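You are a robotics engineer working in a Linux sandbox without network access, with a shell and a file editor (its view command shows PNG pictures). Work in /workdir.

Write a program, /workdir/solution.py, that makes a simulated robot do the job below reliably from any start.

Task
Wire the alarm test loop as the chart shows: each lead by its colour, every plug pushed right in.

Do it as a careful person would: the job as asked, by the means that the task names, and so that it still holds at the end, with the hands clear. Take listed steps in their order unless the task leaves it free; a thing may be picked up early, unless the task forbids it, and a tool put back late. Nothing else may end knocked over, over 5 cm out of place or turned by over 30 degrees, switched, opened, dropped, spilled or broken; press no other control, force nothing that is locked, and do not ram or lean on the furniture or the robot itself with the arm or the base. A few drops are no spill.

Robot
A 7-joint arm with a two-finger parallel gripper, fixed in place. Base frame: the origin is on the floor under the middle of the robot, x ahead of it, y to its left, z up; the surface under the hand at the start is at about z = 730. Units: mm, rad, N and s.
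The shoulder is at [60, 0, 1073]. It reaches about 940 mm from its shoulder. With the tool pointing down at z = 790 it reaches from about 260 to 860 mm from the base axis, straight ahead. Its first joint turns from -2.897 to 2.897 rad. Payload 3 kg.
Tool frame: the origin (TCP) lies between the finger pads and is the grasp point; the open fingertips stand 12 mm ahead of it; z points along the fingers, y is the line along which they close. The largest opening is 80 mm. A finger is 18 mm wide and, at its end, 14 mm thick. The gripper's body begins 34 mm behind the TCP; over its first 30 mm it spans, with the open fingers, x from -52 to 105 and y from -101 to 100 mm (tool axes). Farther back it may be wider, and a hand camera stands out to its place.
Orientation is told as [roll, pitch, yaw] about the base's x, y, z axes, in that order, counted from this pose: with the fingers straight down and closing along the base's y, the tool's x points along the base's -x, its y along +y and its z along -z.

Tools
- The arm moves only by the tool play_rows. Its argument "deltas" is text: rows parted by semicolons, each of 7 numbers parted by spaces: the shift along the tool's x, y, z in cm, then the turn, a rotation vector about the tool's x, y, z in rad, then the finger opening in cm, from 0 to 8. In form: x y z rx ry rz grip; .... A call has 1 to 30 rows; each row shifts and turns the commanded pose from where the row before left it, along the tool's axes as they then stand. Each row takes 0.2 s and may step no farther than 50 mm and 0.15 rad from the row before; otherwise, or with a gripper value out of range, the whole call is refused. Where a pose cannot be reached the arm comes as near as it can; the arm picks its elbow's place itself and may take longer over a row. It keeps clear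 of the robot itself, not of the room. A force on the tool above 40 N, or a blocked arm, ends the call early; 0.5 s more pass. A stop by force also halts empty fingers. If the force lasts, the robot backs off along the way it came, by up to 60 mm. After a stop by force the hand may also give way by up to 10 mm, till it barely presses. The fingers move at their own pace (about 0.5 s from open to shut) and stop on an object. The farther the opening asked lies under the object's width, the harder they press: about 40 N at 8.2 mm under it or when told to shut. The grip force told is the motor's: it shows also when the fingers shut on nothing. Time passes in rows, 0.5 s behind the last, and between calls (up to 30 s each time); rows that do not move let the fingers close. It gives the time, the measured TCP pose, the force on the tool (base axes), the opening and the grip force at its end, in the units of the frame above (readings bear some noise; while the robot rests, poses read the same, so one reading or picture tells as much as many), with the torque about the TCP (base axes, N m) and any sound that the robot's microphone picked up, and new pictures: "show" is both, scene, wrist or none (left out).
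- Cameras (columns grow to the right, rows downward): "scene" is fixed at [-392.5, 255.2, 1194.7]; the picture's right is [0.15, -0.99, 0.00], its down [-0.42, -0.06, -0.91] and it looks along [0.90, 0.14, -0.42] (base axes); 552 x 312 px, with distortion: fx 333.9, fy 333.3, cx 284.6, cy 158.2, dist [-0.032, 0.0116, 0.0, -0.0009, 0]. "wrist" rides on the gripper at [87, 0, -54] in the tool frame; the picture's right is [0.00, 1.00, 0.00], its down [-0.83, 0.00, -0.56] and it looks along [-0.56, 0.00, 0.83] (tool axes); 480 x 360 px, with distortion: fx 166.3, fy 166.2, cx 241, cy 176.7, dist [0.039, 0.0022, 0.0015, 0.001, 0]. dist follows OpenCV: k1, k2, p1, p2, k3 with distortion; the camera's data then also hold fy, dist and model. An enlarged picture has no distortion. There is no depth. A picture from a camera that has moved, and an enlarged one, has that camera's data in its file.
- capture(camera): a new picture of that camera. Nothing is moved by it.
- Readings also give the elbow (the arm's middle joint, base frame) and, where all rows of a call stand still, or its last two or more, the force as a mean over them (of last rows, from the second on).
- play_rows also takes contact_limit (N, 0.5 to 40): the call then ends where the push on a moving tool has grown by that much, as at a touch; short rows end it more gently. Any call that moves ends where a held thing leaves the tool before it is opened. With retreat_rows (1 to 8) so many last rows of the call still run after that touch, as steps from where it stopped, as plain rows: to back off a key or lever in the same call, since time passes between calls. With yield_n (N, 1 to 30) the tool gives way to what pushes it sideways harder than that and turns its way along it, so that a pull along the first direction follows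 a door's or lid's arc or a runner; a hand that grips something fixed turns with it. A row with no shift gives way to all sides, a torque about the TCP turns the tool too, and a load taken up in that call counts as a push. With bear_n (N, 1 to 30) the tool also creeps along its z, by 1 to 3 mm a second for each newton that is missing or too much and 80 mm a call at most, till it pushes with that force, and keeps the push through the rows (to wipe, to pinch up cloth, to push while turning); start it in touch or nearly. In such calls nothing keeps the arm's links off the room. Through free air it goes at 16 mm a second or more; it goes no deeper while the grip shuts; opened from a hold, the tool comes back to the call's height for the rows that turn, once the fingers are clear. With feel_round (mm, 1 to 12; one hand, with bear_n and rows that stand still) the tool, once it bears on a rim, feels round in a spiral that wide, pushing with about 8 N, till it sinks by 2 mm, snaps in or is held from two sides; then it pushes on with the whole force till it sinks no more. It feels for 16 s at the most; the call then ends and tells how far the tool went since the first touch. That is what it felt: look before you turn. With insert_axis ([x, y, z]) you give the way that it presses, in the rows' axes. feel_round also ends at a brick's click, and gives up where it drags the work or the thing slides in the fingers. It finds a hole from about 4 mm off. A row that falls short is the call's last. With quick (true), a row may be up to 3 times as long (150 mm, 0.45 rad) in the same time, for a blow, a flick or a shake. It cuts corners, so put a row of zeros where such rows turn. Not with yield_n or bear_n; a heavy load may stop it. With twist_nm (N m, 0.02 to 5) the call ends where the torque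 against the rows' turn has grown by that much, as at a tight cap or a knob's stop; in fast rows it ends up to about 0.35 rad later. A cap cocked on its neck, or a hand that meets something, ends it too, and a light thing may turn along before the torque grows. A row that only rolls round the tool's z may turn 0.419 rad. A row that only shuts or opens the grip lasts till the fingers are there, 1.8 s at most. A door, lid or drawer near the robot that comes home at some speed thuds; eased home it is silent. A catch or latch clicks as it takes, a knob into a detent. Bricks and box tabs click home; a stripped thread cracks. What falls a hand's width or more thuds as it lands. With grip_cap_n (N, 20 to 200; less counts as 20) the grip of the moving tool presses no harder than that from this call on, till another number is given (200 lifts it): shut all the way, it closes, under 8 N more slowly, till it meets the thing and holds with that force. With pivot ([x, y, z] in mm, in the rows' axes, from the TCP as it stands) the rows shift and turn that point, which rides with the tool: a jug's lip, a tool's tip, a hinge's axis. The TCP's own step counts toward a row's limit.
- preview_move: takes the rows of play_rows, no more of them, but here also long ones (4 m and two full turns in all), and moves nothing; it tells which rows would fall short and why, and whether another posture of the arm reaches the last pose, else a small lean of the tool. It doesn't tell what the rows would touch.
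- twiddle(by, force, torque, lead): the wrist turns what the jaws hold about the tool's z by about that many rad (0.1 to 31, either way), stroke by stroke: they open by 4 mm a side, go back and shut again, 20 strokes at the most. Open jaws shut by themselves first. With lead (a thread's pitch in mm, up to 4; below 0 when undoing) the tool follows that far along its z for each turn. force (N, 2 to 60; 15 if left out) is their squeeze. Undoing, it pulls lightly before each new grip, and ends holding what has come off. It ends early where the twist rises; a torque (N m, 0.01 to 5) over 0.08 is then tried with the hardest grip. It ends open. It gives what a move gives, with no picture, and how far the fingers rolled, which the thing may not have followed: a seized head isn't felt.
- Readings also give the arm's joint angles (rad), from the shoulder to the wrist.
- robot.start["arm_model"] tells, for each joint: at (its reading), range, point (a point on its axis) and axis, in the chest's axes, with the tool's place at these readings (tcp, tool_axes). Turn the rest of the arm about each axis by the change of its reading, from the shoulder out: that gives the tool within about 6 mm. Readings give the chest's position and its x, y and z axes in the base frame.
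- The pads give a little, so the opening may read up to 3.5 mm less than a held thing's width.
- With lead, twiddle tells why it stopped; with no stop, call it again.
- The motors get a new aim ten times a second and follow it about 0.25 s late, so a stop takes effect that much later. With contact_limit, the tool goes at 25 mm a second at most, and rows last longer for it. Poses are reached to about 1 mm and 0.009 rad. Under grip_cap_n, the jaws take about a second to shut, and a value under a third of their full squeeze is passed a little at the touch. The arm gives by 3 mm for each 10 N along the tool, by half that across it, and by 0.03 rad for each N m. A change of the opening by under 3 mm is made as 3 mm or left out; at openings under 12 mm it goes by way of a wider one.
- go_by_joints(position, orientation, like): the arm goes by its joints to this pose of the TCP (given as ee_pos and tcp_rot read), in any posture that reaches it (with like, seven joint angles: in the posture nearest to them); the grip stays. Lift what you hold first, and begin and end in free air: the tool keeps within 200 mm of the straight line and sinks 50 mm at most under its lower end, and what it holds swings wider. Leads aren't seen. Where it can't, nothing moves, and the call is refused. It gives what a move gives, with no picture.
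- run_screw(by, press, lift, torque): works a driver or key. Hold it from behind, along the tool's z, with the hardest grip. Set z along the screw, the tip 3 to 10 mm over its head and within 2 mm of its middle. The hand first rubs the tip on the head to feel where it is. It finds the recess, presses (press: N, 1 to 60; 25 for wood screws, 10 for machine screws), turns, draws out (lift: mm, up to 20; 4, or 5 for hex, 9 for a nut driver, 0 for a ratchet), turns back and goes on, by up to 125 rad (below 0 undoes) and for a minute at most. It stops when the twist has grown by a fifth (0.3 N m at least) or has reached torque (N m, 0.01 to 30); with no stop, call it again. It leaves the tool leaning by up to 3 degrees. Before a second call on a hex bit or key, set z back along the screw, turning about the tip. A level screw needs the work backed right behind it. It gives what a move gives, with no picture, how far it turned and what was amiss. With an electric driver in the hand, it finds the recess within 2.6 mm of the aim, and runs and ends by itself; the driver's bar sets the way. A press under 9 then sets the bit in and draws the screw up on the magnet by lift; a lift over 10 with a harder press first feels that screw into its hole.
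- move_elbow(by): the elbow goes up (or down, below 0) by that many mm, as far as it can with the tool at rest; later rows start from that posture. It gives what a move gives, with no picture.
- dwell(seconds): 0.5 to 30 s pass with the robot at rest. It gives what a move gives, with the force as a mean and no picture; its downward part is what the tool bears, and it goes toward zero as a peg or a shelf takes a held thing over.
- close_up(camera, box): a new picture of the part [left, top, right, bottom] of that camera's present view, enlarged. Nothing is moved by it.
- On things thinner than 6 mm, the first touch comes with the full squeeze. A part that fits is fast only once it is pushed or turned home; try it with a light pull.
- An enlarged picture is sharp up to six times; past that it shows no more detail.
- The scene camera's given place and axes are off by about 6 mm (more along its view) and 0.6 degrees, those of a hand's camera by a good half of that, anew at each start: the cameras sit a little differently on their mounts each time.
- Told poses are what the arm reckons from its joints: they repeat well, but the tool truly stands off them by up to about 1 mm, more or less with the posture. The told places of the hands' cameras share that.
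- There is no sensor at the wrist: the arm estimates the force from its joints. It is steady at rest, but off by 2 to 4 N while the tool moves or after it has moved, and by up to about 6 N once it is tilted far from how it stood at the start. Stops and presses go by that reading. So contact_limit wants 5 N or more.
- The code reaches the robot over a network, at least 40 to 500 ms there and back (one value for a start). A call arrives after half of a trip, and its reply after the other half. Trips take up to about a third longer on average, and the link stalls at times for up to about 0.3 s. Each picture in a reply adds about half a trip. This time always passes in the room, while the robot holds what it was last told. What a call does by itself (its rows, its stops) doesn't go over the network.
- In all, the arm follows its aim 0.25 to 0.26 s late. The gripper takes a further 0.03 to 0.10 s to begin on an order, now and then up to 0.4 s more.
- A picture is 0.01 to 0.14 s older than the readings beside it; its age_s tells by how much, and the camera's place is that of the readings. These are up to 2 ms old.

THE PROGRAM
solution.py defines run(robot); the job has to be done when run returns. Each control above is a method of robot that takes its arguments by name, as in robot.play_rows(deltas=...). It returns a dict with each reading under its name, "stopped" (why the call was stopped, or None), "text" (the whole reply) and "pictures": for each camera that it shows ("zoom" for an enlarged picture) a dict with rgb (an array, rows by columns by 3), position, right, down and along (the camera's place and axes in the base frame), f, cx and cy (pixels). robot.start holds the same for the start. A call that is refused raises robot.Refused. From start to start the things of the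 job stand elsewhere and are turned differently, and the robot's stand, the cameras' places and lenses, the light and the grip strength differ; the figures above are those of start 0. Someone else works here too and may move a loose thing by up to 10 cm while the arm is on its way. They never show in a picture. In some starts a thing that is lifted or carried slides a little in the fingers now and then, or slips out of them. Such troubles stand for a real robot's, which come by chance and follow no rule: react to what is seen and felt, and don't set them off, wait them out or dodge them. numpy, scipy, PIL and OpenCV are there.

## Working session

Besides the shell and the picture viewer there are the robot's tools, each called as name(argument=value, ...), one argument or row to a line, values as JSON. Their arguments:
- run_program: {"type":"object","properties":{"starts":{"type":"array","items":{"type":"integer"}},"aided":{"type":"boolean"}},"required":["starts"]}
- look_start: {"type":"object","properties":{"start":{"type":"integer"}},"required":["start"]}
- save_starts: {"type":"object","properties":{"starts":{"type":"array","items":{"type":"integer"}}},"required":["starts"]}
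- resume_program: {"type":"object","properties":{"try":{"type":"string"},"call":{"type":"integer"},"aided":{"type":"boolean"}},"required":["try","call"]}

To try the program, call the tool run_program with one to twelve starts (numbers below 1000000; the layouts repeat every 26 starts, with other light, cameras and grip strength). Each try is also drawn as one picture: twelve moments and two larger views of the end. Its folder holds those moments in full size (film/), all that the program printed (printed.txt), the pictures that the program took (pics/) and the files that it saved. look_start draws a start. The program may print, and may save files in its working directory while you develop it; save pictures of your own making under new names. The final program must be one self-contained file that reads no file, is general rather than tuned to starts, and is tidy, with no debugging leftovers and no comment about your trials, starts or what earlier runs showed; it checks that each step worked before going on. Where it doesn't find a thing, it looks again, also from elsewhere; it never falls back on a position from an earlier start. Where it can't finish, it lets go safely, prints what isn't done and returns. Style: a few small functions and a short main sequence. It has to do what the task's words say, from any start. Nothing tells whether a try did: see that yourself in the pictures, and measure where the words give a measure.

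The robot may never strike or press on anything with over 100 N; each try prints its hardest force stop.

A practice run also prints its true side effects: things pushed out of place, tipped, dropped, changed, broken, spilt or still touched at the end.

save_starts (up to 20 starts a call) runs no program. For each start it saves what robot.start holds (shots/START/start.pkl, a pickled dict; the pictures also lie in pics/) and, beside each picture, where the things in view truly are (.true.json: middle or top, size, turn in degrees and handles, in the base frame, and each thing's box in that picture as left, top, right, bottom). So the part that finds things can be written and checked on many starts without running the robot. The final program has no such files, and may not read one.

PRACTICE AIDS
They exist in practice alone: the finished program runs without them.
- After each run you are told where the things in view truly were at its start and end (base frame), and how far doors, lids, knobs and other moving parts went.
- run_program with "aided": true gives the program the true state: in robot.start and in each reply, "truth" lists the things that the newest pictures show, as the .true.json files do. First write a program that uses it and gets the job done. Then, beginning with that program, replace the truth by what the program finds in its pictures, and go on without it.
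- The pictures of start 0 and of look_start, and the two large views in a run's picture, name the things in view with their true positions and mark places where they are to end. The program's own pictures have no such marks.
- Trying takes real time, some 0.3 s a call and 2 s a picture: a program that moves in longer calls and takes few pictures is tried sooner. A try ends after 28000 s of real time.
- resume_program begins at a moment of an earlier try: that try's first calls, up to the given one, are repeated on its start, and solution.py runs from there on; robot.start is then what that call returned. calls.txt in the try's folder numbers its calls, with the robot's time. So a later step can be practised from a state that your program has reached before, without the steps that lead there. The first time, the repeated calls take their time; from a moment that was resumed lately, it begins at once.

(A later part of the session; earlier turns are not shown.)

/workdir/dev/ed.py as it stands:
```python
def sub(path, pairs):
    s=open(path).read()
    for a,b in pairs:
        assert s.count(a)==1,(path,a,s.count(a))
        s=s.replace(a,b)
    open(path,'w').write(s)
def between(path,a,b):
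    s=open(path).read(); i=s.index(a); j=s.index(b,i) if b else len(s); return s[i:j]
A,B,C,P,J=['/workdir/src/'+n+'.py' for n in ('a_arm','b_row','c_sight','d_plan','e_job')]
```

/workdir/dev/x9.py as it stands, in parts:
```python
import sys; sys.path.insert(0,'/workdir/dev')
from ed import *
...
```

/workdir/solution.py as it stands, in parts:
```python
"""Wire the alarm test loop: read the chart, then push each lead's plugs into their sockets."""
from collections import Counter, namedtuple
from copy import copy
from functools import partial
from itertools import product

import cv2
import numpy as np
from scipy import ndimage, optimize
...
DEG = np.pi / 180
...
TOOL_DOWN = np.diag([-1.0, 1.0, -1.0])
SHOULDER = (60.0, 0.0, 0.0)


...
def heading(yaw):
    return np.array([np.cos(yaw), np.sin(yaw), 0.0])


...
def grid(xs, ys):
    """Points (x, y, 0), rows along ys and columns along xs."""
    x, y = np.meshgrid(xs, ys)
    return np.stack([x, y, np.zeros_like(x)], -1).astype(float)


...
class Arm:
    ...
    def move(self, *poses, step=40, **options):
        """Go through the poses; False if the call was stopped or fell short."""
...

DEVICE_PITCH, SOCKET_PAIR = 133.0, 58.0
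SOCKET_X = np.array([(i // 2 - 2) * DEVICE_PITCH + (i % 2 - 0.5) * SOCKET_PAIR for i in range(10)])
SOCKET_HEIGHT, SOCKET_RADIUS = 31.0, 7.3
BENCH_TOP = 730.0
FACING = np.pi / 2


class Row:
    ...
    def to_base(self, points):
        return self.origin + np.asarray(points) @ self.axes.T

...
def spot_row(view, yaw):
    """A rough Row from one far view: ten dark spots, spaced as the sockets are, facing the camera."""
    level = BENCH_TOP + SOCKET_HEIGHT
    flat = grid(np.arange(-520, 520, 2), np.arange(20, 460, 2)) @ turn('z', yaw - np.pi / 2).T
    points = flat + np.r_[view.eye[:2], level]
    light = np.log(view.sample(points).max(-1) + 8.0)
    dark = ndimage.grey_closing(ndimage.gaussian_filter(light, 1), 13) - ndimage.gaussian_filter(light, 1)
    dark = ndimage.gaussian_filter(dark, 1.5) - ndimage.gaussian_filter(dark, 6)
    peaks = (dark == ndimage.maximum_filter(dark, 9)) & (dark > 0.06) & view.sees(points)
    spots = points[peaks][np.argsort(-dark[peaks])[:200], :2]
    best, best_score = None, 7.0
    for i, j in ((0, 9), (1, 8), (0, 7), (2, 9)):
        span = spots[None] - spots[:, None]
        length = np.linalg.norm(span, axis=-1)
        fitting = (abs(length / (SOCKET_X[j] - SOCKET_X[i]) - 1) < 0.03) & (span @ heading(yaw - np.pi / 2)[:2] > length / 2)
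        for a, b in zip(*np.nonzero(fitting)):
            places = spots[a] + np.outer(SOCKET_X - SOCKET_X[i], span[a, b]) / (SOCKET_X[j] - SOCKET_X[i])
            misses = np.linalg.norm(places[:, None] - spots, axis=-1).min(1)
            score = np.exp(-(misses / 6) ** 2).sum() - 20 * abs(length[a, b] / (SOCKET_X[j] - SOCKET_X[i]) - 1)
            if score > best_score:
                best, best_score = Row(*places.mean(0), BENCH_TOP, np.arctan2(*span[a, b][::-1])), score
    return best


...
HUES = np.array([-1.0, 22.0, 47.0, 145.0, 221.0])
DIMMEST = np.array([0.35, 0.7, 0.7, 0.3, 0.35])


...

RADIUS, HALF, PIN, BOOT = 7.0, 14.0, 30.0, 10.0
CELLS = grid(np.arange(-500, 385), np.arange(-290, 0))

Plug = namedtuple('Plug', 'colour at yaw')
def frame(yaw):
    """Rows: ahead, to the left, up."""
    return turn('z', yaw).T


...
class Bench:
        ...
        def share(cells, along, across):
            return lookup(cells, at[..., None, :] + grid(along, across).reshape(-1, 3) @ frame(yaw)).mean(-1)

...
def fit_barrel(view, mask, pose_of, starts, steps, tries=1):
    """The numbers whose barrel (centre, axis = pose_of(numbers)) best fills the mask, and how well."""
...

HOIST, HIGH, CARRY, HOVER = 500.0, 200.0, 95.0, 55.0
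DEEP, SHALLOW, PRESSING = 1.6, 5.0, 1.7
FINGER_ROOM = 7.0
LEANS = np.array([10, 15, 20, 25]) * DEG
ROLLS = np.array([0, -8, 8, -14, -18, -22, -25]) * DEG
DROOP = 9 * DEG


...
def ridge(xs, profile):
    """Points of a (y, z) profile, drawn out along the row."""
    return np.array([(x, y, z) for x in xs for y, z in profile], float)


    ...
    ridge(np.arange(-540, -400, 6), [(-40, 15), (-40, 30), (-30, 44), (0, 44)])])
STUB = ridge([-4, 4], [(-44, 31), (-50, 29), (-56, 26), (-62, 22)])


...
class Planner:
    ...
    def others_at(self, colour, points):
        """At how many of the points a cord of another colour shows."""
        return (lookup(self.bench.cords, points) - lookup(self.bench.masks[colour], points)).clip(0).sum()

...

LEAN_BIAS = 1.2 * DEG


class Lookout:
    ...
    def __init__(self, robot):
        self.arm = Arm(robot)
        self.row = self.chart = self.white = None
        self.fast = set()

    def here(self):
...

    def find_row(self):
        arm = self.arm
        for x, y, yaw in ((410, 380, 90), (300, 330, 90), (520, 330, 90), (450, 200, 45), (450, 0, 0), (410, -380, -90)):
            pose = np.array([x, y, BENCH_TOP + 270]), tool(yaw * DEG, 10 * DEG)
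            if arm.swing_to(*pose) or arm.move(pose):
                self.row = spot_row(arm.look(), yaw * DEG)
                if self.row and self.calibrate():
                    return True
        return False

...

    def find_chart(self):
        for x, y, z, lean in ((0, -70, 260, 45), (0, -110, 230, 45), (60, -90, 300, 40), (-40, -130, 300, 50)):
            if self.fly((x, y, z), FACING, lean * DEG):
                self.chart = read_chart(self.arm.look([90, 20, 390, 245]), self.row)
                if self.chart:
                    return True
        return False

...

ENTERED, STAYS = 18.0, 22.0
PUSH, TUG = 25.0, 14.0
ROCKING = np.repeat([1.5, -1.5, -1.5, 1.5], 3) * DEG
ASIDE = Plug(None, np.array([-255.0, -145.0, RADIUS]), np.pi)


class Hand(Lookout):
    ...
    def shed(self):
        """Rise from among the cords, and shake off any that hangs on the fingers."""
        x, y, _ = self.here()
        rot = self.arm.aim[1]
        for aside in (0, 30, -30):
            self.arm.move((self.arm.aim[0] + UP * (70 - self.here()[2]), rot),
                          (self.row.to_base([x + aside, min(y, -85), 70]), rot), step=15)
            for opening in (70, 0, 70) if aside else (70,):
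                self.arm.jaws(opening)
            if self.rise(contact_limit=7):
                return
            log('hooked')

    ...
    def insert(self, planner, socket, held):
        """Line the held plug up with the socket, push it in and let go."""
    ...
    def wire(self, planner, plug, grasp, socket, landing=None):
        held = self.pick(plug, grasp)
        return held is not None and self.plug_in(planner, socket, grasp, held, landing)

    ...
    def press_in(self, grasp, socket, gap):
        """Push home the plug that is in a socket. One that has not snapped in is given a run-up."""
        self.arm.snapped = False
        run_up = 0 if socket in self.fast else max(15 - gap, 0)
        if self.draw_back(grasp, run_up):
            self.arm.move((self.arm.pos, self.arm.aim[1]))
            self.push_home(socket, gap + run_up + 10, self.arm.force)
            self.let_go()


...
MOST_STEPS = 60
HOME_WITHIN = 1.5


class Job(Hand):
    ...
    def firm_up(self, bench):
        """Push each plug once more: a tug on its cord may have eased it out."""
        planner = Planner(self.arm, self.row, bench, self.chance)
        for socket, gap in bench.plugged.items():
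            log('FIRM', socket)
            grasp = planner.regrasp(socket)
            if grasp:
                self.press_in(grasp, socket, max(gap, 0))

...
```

View /workdir/runs/031_start139/film.png

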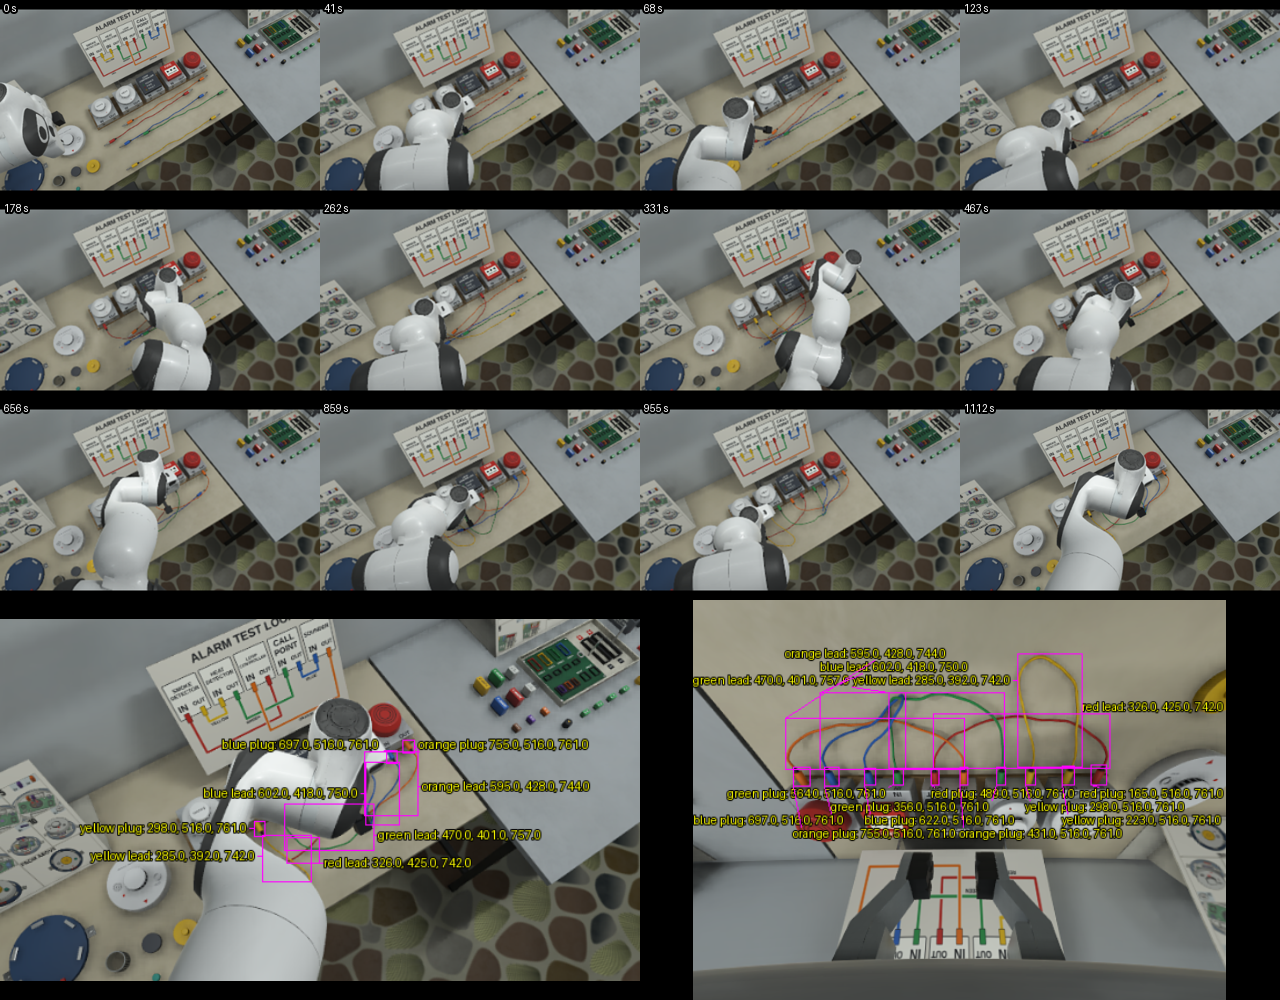

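```bash
cd /workdir && cp -r src dev/src_031 && cat > dev/x10.py <<'EOF'
import sys; sys.path.insert(0,'/workdir/dev')
from ed import *
sub(A,[('''"""Wire the alarm test loop: read the chart, then push each lead's plugs into their sockets."""
''','''"""Wire the alarm test loop: read the chart, then push each lead's plugs into their sockets.

The hand camera finds the row of sockets and reads the chart. Then the bench is surveyed before
every move. A lead is hoisted clear of the others, laid on top of them and plugged in end by end;
one that the fingers cannot get at is first drawn into the open. A plug counts as right in once it
has been heard to snap and is seen to sit against its socket. Lengths are in mm, angles in rad.
"""
'''),
("SHOULDER = (60.0, 0.0, 0.0)\n","SHOULDER = (60.0, 0.0, 0.0)  # from the chest\n")])
sub(B,[("DEVICE_PITCH, SOCKET_PAIR = 133.0, 58.0\n","DEVICE_PITCH, SOCKET_PAIR = 133.0, 58.0  # five devices, two sockets each\n"),
("FACING = np.pi / 2\n","FACING = np.pi / 2  # the yaw that points into the sockets\n")])
sub(C,[("DIMMEST = np.array([0.35, 0.7, 0.7, 0.3, 0.35])\n","DIMMEST = np.array([0.35, 0.7, 0.7, 0.3, 0.35])  # of each colour, as a share of the bench's brightness\n"),
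("RADIUS, HALF, PIN, BOOT = 7.0, 14.0, 30.0, 10.0\n","RADIUS, HALF = 7.0, 14.0  # of a plug's barrel\nPIN, BOOT = 30.0, 10.0  # lengths before and behind the barrel\n"),
("CELLS = grid(np.arange(-500, 385), np.arange(-290, 0))\n","CELLS = grid(np.arange(-500, 385), np.arange(-290, 0))  # the bench before the row\n")])
sub(P,[("""HOIST, HIGH, CARRY, HOVER = 500.0, 200.0, 95.0, 55.0
DEEP, SHALLOW, PRESSING = 1.6, 5.0, 1.7
FINGER_ROOM = 7.0
""","""HOIST, HIGH, CARRY = 500.0, 200.0, 95.0  # TCP heights: a lead hanging free, travelling, carrying a plug
HOVER = 55.0  # over a grasp
DEEP, SHALLOW, PRESSING = 1.6, 5.0, 1.7  # fingertip heights: on a free barrel, on one among cords, on a cord
FINGER_ROOM = 7.0  # between the fingers and the barrel's front
"""),
("DROOP = 9 * DEG\n","DROOP = 9 * DEG  # how far a hoisted plug may tip in the fingers\n"),
("STUB = ridge([-4, 4], [(-44, 31), (-50, 29), (-56, 26), (-62, 22)])\n","STUB = ridge([-4, 4], [(-44, 31), (-50, 29), (-56, 26), (-62, 22)])  # the stiff cord behind a seated plug\n")])
sub(J,[("LEAN_BIAS = 1.2 * DEG\n","LEAN_BIAS = 1.2 * DEG  # by which a barrel's outline overstates its droop\n"),
("""ENTERED, STAYS = 18.0, 22.0
PUSH, TUG = 25.0, 14.0
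""","""ENTERED, STAYS = 18.0, 22.0  # depths of the pin: guided by its socket, safe to let go
PUSH, TUG = 25.0, 14.0  # N: the push that seats a plug, the hardest pull on a cord
"""),
("ASIDE = Plug(None, np.array([-255.0, -145.0, RADIUS]), np.pi)\n","ASIDE = Plug(None, np.array([-255.0, -145.0, RADIUS]), np.pi)  # the landing for a lead that is put back\n"),
("HOME_WITHIN = 1.5\n","HOME_WITHIN = 1.5  # the widest gap that a seated plug may seem to show\n"),
("""(self.row.to_base([x + aside, min(y, -85), 70]), rot), step=15)""","""(self.row.to_base([x + aside, min(y, -85), 70]), rot), step=15, contact_limit=TUG)"""),
("""        self.fast = set()
""","""        self.fast = set()  # the sockets whose plug was heard to snap in
"""),
])
EOF
python3 dev/x10.py && cat > dev/final.sh <<'EOF'
cd /workdir && cat src/[a-e]_*.py | grep -vE '(^\s*|: )(log|draw|dump)\(|# debug' > solution.py && python3 -m py_compile solution.py
EOF
sh dev/final.sh; wc -l solution.py; grep -nE 'log\(|draw\(|dump\(|debug|print|open\(' solution.py; awk 'length>120{print FILENAME": "FNR": "length}' solution.py; python3 - <<'EOF'
import ast,re
s=open('/workdir/solution.py').read(); t=ast.parse(s)
names=set()
for n in ast.walk(t):
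    if isinstance(n,(ast.FunctionDef,ast.ClassDef)): names.add(n.name)
    if isinstance(n,ast.Name) and isinstance(n.ctx,ast.Store): names.add(n.id)
    if isinstance(n,ast.alias): names.add(n.asname or n.name)
    if isinstance(n,ast.Attribute) and isinstance(n.ctx,ast.Store): names.add(n.attr)
print('used once:',[n for n in names if len(re.findall(r'\b'+n+r'\b',s))<2])
for f in ast.walk(t):
    if isinstance(f,ast.FunctionDef):
        st={n.id for n in ast.walk(f) if isinstance(n,ast.Name) and isinstance(n.ctx,ast.Store)}|{a.arg for a in f.args.args}
        ld={n.id for n in ast.walk(f) if isinstance(n,ast.Name) and isinstance(n.ctx,ast.Load)}
        if st-ld-{'_','self'}: print(f.name,st-ld-{'_'})
        if f.end_lineno-f.lineno>24: print('long',f.name,f.end_lineno-f.lineno)
EOF
```

```text
1085 solution.py
223:    light = np.log(view.sample(points).max(-1) + 8.0)
1085:        print('Not done: %s.' % words)
solution.py: 232: 125
solution.py: 383: 121
solution.py: 622: 124
solution.py: 631: 121
solution.py: 707: 121
solution.py: 756: 122
solution.py: 874: 121
solution.py: 1024: 123
used once: []
long grasp 26
```

```bash
cd /workdir && for n in 232 383 622 631 707 756 874 1024; do sed -n "$((n-1)),$((n+1))p" solution.py; echo ---; done
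```

```text
        length = np.linalg.norm(span, axis=-1)
        fitting = (abs(length / (SOCKET_X[j] - SOCKET_X[i]) - 1) < 0.03) & (span @ heading(yaw - np.pi / 2)[:2] > length / 2)
        for a, b in zip(*np.nonzero(fitting)):
---
        return (share(own, np.arange(-13, 14, 2), np.arange(-6, 7, 2))
                - 0.5 * share(own, np.arange(-12, 13, 3), [-13, -9, 9, 13]) - 0.2 * share(own, [-17, 17, 20], [-5, 0, 5])
                + 0.2 * share(self.dark, [-18, -20, -22], [-1, 1]) + 0.2 * share(own, [-27, -30, -33], [0]))
---
                room = np.linalg.norm((others - landing.at - 10 * heading(landing.yaw))[:, :2], axis=1).min()
                under = self.others_at(colour, landing.at + grid(np.arange(-30, 25, 2), np.arange(-24, 25, 2)) @ frame(yaw))
                cost = 0.06 * max(70 - room, 0) + 0.4 * max(42 - room, 0) + 0.007 * under + 0.06 * (395 - span)
---
        for (count, point), yaw, (lean, inset) in product(enumerate(cord), np.arange(0, 181, 15) * DEG,
                                                          ((6 * DEG, 7), (14 * DEG, 4), (22 * DEG, 2.5), (22 * DEG, 6))):
            at = point - (12 * np.sin(lean) - 9 * np.cos(lean) + inset) * heading(yaw)
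---
        arm = self.arm
        for x, y, yaw in ((410, 380, 90), (300, 330, 90), (520, 330, 90), (450, 200, 45), (450, 0, 0), (410, -380, -90)):
            pose = np.array([x, y, BENCH_TOP + 270]), tool(yaw * DEG, 10 * DEG)
---
        mask = paint(cv2.GaussianBlur(view.rgb, (0, 0), 1), self.white, DIMMEST * 0.1, 0.3) == plug.colour
        (x, y, yaw), filled = fit_barrel(view, mask, lambda p: (row.to_base([*p[:2], RADIUS]), heading(p[2] + row.angle)),
                                         [start], [2, 2, 0.08])
---
            seen = see_socket(view, row, socket, 4)
            poised = partial(self.poised, socket, held, roll, offset=0.0 if seen is None else seen - row.sockets[socket])
            if arm.move(poised(-40), poised(-7), step=12):
---
            if grasp and tries % 3 < 2:
                yield 30 * tries - 40, socket, partial(self.press_in, grasp, socket, max(planner.bench.plugged[socket], 0))
            elif grasp:
---
```

```bash
cd /workdir && cat > dev/x11.py <<'EOF'
import sys; sys.path.insert(0,'/workdir/dev')
from ed import *
sub(B,[(between(B,"        span = spots[None] - spots[:, None]\n","            if score > best_score"),
"""        span, apart = spots[None] - spots[:, None], SOCKET_X[j] - SOCKET_X[i]
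        stretch = abs(np.linalg.norm(span, axis=-1) / apart - 1)
        fitting = (stretch < 0.03) & (span @ heading(yaw - np.pi / 2)[:2] > apart / 2)
        for a, b in zip(*np.nonzero(fitting)):
            places = spots[a] + np.outer(SOCKET_X - SOCKET_X[i], span[a, b]) / apart
            misses = np.linalg.norm(places[:, None] - spots, axis=-1).min(1)
            score = np.exp(-(misses / 6) ** 2).sum() - 20 * stretch[a, b]
""")])
sub(C,[("""[-13, -9, 9, 13]) - 0.2 * share(own""","""[-13, -9, 9, 13])
                - 0.2 * share(own""")])
sub(P,[("""                under = self.others_at(colour, landing.at + grid(np.arange(-30, 25, 2), np.arange(-24, 25, 2)) @ frame(yaw))
""","""                patch = landing.at + grid(np.arange(-30, 25, 2), np.arange(-24, 25, 2)) @ frame(yaw)
                under = self.others_at(colour, patch)
"""),
("""        for (count, point), yaw, (lean, inset) in product(enumerate(cord), np.arange(0, 181, 15) * DEG,
                                                          ((6 * DEG, 7), (14 * DEG, 4), (22 * DEG, 2.5), (22 * DEG, 6))):
""","""        stances = (6 * DEG, 7), (14 * DEG, 4), (22 * DEG, 2.5), (22 * DEG, 6)
        for (count, point), yaw, (lean, inset) in product(enumerate(cord), np.arange(0, 181, 15) * DEG, stances):
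""")])
sub(J,[("""        for x, y, yaw in ((410, 380, 90), (300, 330, 90), (520, 330, 90), (450, 200, 45), (450, 0, 0), (410, -380, -90)):
""","""        for x, y, yaw in LOOKOUTS:
"""),
("LEAN_BIAS = 1.2","LOOKOUTS = (410, 380, 90), (300, 330, 90), (520, 330, 90), (450, 200, 45), (450, 0, 0), (410, -380, -90)\nLEAN_BIAS = 1.2"),
("""    def find_row(self):
""","""    def find_row(self):
        \"\"\"Look for the sockets from one place after another.\"\"\"
"""),
("""    def find_chart(self):
""","""    def find_chart(self):
        \"\"\"Read the chart behind the devices, from several places if need be.\"\"\"
"""),
("""        (x, y, yaw), filled = fit_barrel(view, mask, lambda p: (row.to_base([*p[:2], RADIUS]), heading(p[2] + row.angle)),
                                         [start], [2, 2, 0.08])
""","""        (x, y, yaw), filled = fit_barrel(
            view, mask, lambda p: (row.to_base([*p[:2], RADIUS]), heading(p[2] + row.angle)), [start], [2, 2, 0.08])
"""),
("""            poised = partial(self.poised, socket, held, roll, offset=0.0 if seen is None else seen - row.sockets[socket])
""","""            offset = 0.0 if seen is None else seen - row.sockets[socket]
            poised = partial(self.poised, socket, held, roll, offset=offset)
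"""),
("""            if grasp and tries % 3 < 2:
                yield 30 * tries - 40, socket, partial(self.press_in, grasp, socket, max(planner.bench.plugged[socket], 0))
""","""            if grasp and tries % 3 < 2:
                yield 30 * tries - 40, socket, partial(self.press_in, grasp, socket, planner.bench.plugged[socket])
"""),
("self.press_in(grasp, socket, max(gap, 0))","self.press_in(grasp, socket, gap)"),
("""        self.arm.snapped = False
        run_up =""","""        self.arm.snapped, gap = False, max(gap, 0)
        run_up ="""),
])
EOF
python3 dev/x11.py && sh dev/final.sh && awk 'length>120{print FILENAME": "FNR": "length}' solution.py; sed -n '/^# -* handling the leads/,$p' solution.py
```

```text
# ---------------------------------------------------------------- handling the leads

ENTERED, STAYS = 18.0, 22.0  # depths of the pin: guided by its socket, safe to let go
PUSH, TUG = 25.0, 14.0  # N: the push that seats a plug, the hardest pull on a cord
ROCKING = np.repeat([1.5, -1.5, -1.5, 1.5], 3) * DEG
ASIDE = Plug(None, np.array([-255.0, -145.0, RADIUS]), np.pi)  # the landing for a lead that is put back


class Hand(Lookout):
    """The moves that the job is made of. Each tells whether it worked."""

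    def holding(self):
        return self.arm.opening == 0 and 10.5 < self.arm.gap < 14.2

    def approach(self, at, yaw, lean, opening, roll=0.0):
        self.rise()
        self.arm.jaws(opening)
        return self.fly(at + HOVER * UP, yaw, lean, roll)

    def close_on(self, at, yaw, lean, roll=0.0):
        """Come down round a barrel and grip it."""
        opening = self.arm.opening
        if not self.go(at, yaw, lean, roll, step=4, contact_limit=10):
            return False
        self.arm.jaws(0)
        if not self.holding():
            self.arm.jaws(opening)
        return self.holding()

    def drag(self, drag):
        """Set the shut fingers on a cord and draw it along the bench."""
        if (self.approach(drag.at, drag.yaw, drag.lean, 0)
                and self.go(drag.at + 6 * UP, drag.yaw, drag.lean, step=4, contact_limit=12)
                and self.go(drag.at, drag.yaw, drag.lean, step=3)):
            self.go(drag.at + drag.shift, drag.yaw, drag.lean, step=5, contact_limit=22)
        end = self.here()
        self.go(end + 12 * UP, drag.yaw, drag.lean)
        self.go(end + 0.4 * (drag.at - end) + 20 * UP, drag.yaw, drag.lean, step=12)
        self.shed()

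    def shed(self):
        """Rise from among the cords, and shake off any that hangs on the fingers."""
        x, y, _ = self.here()
        rot = self.arm.aim[1]
        for aside in (0, 30, -30):
            self.arm.move((self.arm.aim[0] + UP * (70 - self.here()[2]), rot),
                          (self.row.to_base([x + aside, min(y, -85), 70]), rot), step=15, contact_limit=TUG)
            for opening in (70, 0, 70) if aside else (70,):
                self.arm.jaws(opening)
            if self.rise(contact_limit=7):
                return

    def pick(self, plug, grasp):
        """Take a plug that lies on the bench; gives how it is held, or None."""
        seen = self.approach(grasp.at, grasp.yaw, grasp.lean, grasp.opening) and self.look_again(plug)
        if seen and self.close_on(grasp.at + seen.at - plug.at,
                                  grasp.yaw + np.clip(wrap(seen.yaw - plug.yaw), -0.06, 0.06), grasp.lean):
            return hold(grasp.lean, self.row.to_row(self.arm.pos)[2] - RADIUS)
        return None

    def hoist(self, lean):
        """Lift the held lead until it hangs clear of all others."""
        yaw, rightmost = (0, 100) if np.cos(yaw_of(self.arm.aim[1]) - self.row.angle) > 0 else (np.pi, -40)
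        top = np.array([np.clip(self.here()[0], -220, rightmost), -115, HOIST])
        return self.rise(CARRY, step=10, contact_limit=TUG) and self.sweep(top, yaw, lean, contact_limit=TUG)

    def lay(self, landing):
        """Lay the hanging lead on top of the others, its far plug at the landing."""
        path, yaw = laying_path(landing)
        return (self.sweep(path[0], yaw, LEANS[0])
                and self.arm.move(*[self.row.pose(at, yaw, LEANS[0]) for at in path], step=14))

    def poised(self, socket, held, roll, depth, offset=0.0):
        """The pose that holds the plug level, its tip that deep in the socket."""
        pos, rot = self.row.pose(tcp_at(socket, held, roll, depth), FACING, held[3], roll)
        return pos + offset, rot

    def depth(self, held):
        """How far the held plug's tip is behind the devices' face."""
        return self.row.to_row(self.arm.pos + self.arm.rot @ held[:3])[1] + HALF + PIN

    def carry(self, socket, held, roll):
        """Bring the held plug before the socket."""
        return (self.rise(CARRY, step=10, contact_limit=TUG)
                and self.sweep(np.r_[tcp_at(socket, held, roll, -40)[:2], CARRY], FACING, held[3], contact_limit=TUG)
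                and self.arm.move(self.poised(socket, held, roll, -40), step=18) and self.holding())

    def insert(self, planner, socket, held):
        """Line the held plug up with the socket, push it in and let go."""
        arm, row = self.arm, self.row
        self.fast.discard(socket)
        for _ in range(3):
            held, view = self.look_in_hand(self.chart[socket], held)
            way = held is not None and self.holding() and planner.way_in(socket, held)
            if not way:
                return False
            deepest, roll = way
            seen = see_socket(view, row, socket, 4)
            offset = 0.0 if seen is None else seen - row.sockets[socket]
            poised = partial(self.poised, socket, held, roll, offset=offset)
            if arm.move(poised(-40), poised(-7), step=12):
                unloaded, arm.snapped = arm.force, False
                if self.enter(poised, held):
                    self.push_home(socket, deepest + 8 * (deepest == PIN) - self.depth(held), unloaded)
                    if socket in self.fast or self.depth(held) > STAYS:
                        self.let_go()
                        return True
            if not arm.move((arm.pos - 25 * row.inward, arm.aim[1]), poised(-40), step=10):
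                return False
        return False

    def enter(self, poised, held):
        """Bring the pin well into the hole; feel for it if it meets the rim."""
        arm = self.arm
        arm.move(poised(ENTERED), step=1.6, contact_limit=16)
        reached = self.depth(held)
        if reached < 9 and arm.move(poised(min(reached, 0) - 1), step=3):
            arm.move(arm.aim, arm.aim, bear_n=10, feel_round=5, insert_axis=(arm.aim[1].T @ self.row.inward).tolist())
            arm.aim = arm.pos, arm.rot
        return self.depth(held) > min(9, max(reached, 0) + 5) and self.holding()

    def push_home(self, socket, farthest, unloaded):
        """Push the held plug until it has snapped in and stands, giving way sideways and rocking it if it sticks."""
        arm, inward, mouth = self.arm, self.row.inward, self.row.sockets[socket]
        start, gone, rocking = arm.pos, 0.0, iter(ROCKING)
        for _ in range(40):
            force, before, gone = arm.force - unloaded, gone, (arm.pos - start) @ inward
            push = -force @ inward
            stands = push > PUSH - 6 and gone - before < 0.8
            pitch = next(rocking, None) if stands else 0.0
            if arm.snapped:
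                self.fast.add(socket)
            if stands and socket in self.fast or pitch is None or gone > farthest - 0.5:
                break
            shift = min((PUSH - push) / 3, 3, farthest - gone + 1) * inward + 0.15 * (force + push * inward)
            rock = Rotation.from_rotvec(pitch * self.row.axes[:, 0]).as_matrix()
            if not arm.move((mouth + rock @ (arm.aim[0] - mouth) + shift, rock @ arm.aim[1]), step=2):
                break

    def let_go(self):
        """Take the load off, open, and back away from the devices."""
        self.arm.move((self.arm.pos, self.arm.aim[1]))
        self.arm.jaws(24)
        self.arm.move((self.arm.aim[0] - 8 * self.row.inward + 4 * UP, self.arm.aim[1]))

    def put_down(self, at, yaw):
        """Lay what the hand may still hold on the bench, and open."""
        if self.arm.opening == 0 and self.arm.gap > 2:
            if np.linalg.norm((self.here() - at)[:2]) > 50:
                self.rise(CARRY, step=18)
                self.sweep(np.r_[at[:2], CARRY], yaw, LEANS[0], step=18)
            self.go(np.r_[at[:2], 24], yaw, LEANS[0], step=5, contact_limit=8)
        self.arm.jaws(30)
        self.shed()

    def plug_in(self, planner, socket, grasp, held, landing):
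        """Take the held plug to its socket; with a landing, lay the lead out anew on the way."""
        hoisted = landing and self.hoist(grasp.lean)
        if ((landing is None or hoisted and self.lay(landing)) and self.carry(socket, held, grasp.roll)
                and self.insert(planner, socket, held)):
            return True
        if hoisted and self.holding() and self.hoist(grasp.lean) and self.lay(ASIDE):
            self.put_down(ASIDE.at + [440, 0, 0], 0)
        else:
            self.put_down(np.minimum(grasp.at, [300, -90, 0]), grasp.yaw)
        return False

    def wire(self, planner, plug, grasp, socket, landing=None):
        held = self.pick(plug, grasp)
        return held is not None and self.plug_in(planner, socket, grasp, held, landing)

    def draw_back(self, grasp, distance):
        """Take hold of the plug in a socket and pull it back."""
        if not (self.approach(grasp.at, FACING, grasp.lean, grasp.opening, grasp.roll)
                and self.close_on(grasp.at, FACING, grasp.lean, grasp.roll)):
            return False
        if not distance or self.go(grasp.at - [0, distance, 0], FACING, grasp.lean, grasp.roll, step=3):
            return True
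        self.let_go()
        return False

    def plug_anew(self, planner, grasp, socket, landing=None):
        """Pull a plug out and put it in again; with a landing, lay its lead out anew in between."""
        return self.draw_back(grasp, PIN + 25) and self.plug_in(planner, socket, grasp, hold(grasp.lean), landing)

    def press_in(self, grasp, socket, gap):
        """Push home the plug that is in a socket. One that has not snapped in is given a run-up."""
        self.arm.snapped, gap = False, max(gap, 0)
        run_up = 0 if socket in self.fast else max(15 - gap, 0)
        if self.draw_back(grasp, run_up):
            self.arm.move((self.arm.pos, self.arm.aim[1]))
            self.push_home(socket, gap + run_up + 10, self.arm.force)
            self.let_go()


# ---------------------------------------------------------------- the job

MOST_STEPS = 60
HOME_WITHIN = 1.5  # the widest gap that a seated plug may seem to show


class Job(Hand):
    """Chooses the next move from what a survey shows."""

    def __init__(self, robot):
        super().__init__(robot)
        self.chance = np.random.default_rng(0)
        self.tries, self.steps = Counter(), iter(range(MOST_STEPS))

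    def undone(self, bench):
        """The sockets whose plug is not both seen and heard to be right in."""
        return [s for s in range(len(self.chart)) if bench.plugged.get(s, PIN) > HOME_WITHIN or s not in self.fast]

    def first_moves(self, planner, colour, sockets):
        """(cost, kind, move) for a loose lead. Those near the devices or the bench's edge come first."""
        plugs = [p for p in planner.bench.plugs if p.colour == colour]
        landings = list(planner.landings(colour, sockets))
        if not (plugs and landings):
            return
        cost, socket, landing = min(landings, key=lambda option: option[0])
        out = -np.array([p.at[1] for p in plugs])
        cost += min((out.mean() - 100) / 7, (250 - out.max()) / 12)
        grasps = [planner.grasp(plug, socket, DROOP) for plug in plugs]
        for plug, grasp in zip(plugs, grasps):
            if grasp:
                yield cost + grasp.cost, 'first', partial(self.wire, planner, plug, grasp, socket, landing)
            drag = (self.tries[colour, 'first'] > 1 or not any(grasps)) and planner.drag(plug)
            if drag:
                yield cost + 4 + 0.3 * drag.cost, 'drag', partial(self.drag, drag)

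    def second_moves(self, planner, colour, sockets):
        """(cost, kind, move) for a lead with one plug in; if it can be, it is finished at once."""
        taken, free = sorted(sockets, key=lambda s: s not in planner.bench.plugged)
        for plug in planner.bench.plugs:
            grasp = plug.colour == colour and planner.grasp(plug, free)
            if grasp:
                yield (grasp.cost - 25 + 12 * self.tries[colour, 'second'], 'second',
                       partial(self.wire, planner, plug, grasp, free))
        landings = [option for option in planner.landings(colour, sockets) if option[1] == taken]
        grasp = planner.regrasp(taken)
        if grasp and landings:
            cost, _, landing = min(landings, key=lambda option: option[0])
            yield cost + 6, 'anew', partial(self.plug_anew, planner, grasp, taken, landing)

    def pressing_moves(self, planner, sockets):
        """(cost, kind, move) for the plugs that are in these sockets, but not right in."""
        for socket in set(sockets) & set(self.undone(planner.bench)) & set(planner.bench.plugged):
            grasp, tries = planner.regrasp(socket), self.tries[self.chart[socket], socket]
            if grasp and tries % 3 < 2:
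                yield 30 * tries - 40, socket, partial(self.press_in, grasp, socket, planner.bench.plugged[socket])
            elif grasp:
                yield 30 * tries - 40, socket, partial(self.plug_anew, planner, grasp, socket)

    def step(self, bench):
        """Make the most promising move; False if the survey offers none."""
        planner, options = Planner(self.arm, self.row, bench, self.chance), []
        for colour in range(len(COLOURS)):
            sockets = [s for s, c in enumerate(self.chart) if c == colour]
            count = sum(s in bench.plugged for s in sockets)
            moves = list(self.pressing_moves(planner, sockets))
            if count < 2:
                moves += (self.second_moves if count else self.first_moves)(planner, colour, sockets)
            options += [(cost + self.tries[colour, kind] * self.chance.uniform(1, 4), (colour, kind), move)
                        for cost, kind, move in moves]
        if not options:
            return False
        _, (colour, kind), move = min(options, key=lambda option: option[0])
        self.tries[colour, kind] += 1
        if kind in ('first', 'anew'):
            self.tries[colour, 'second'] = 0
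        move()
        return True

    def wire_up(self):
        """Look and move in turn until all plugs are in; gives the last survey."""
        bench = self.survey()
        for count in self.steps:
            if not self.undone(bench):
                break
            bench = self.survey(0 if self.step(bench) else (40, -30, 0, 20, -50, 0)[count % 6])
        return bench

    def firm_up(self, bench):
        """Push each plug once more: a tug on its cord may have eased it out."""
        planner = Planner(self.arm, self.row, bench, self.chance)
        for socket, gap in bench.plugged.items():
            grasp = planner.regrasp(socket)
            if grasp:
                self.press_in(grasp, socket, gap)

    def work(self):
        """Do the job; gives what is left undone, in words."""
        if not (self.find_row() and self.find_chart()):
            return ['the sockets or the chart could not be made out, so nothing is wired']
        self.firm_up(self.wire_up())
        bench = self.wire_up()
        self.fly((-20, -130, 300), lean=5 * DEG)
        return ['the %s plug for socket %d from the left is not right in' % (COLOURS[self.chart[s]], s + 1)
                for s in self.undone(bench)]


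def run(robot):
    job = Job(robot)
    try:
        left = job.work()
    except robot.Refused as refusal:
        left = ['the wiring was broken off with %d of 10 plugs in (%s)' % (len(job.fast), refusal)]
        if job.row:
            job.put_down(np.array([0.0, -140.0, 0.0]), FACING)
    for words in left:
        print('Not done: %s.' % words)
```

```bash
cd /workdir && python3 - <<'EOF'
import sys; sys.path.insert(0,'/workdir/dev')
from ed import *
sub(J,[('"""The moves that the job is made of. Each tells whether it worked."""','"""The moves that the job is made of. Those that another follows from tell whether they worked."""'),
("""    def wire(self, planner, plug, grasp, socket, landing=None):
""","""    def wire(self, planner, plug, grasp, socket, landing=None):
        \"\"\"Take a plug from the bench to its socket.\"\"\"
""")])
EOF
sh dev/final.sh && cp solution.py dev/final_a.py && md5sum solution.py
```

```text
e336c27d01ad67eadf6f0642d28a79e8  solution.py
```

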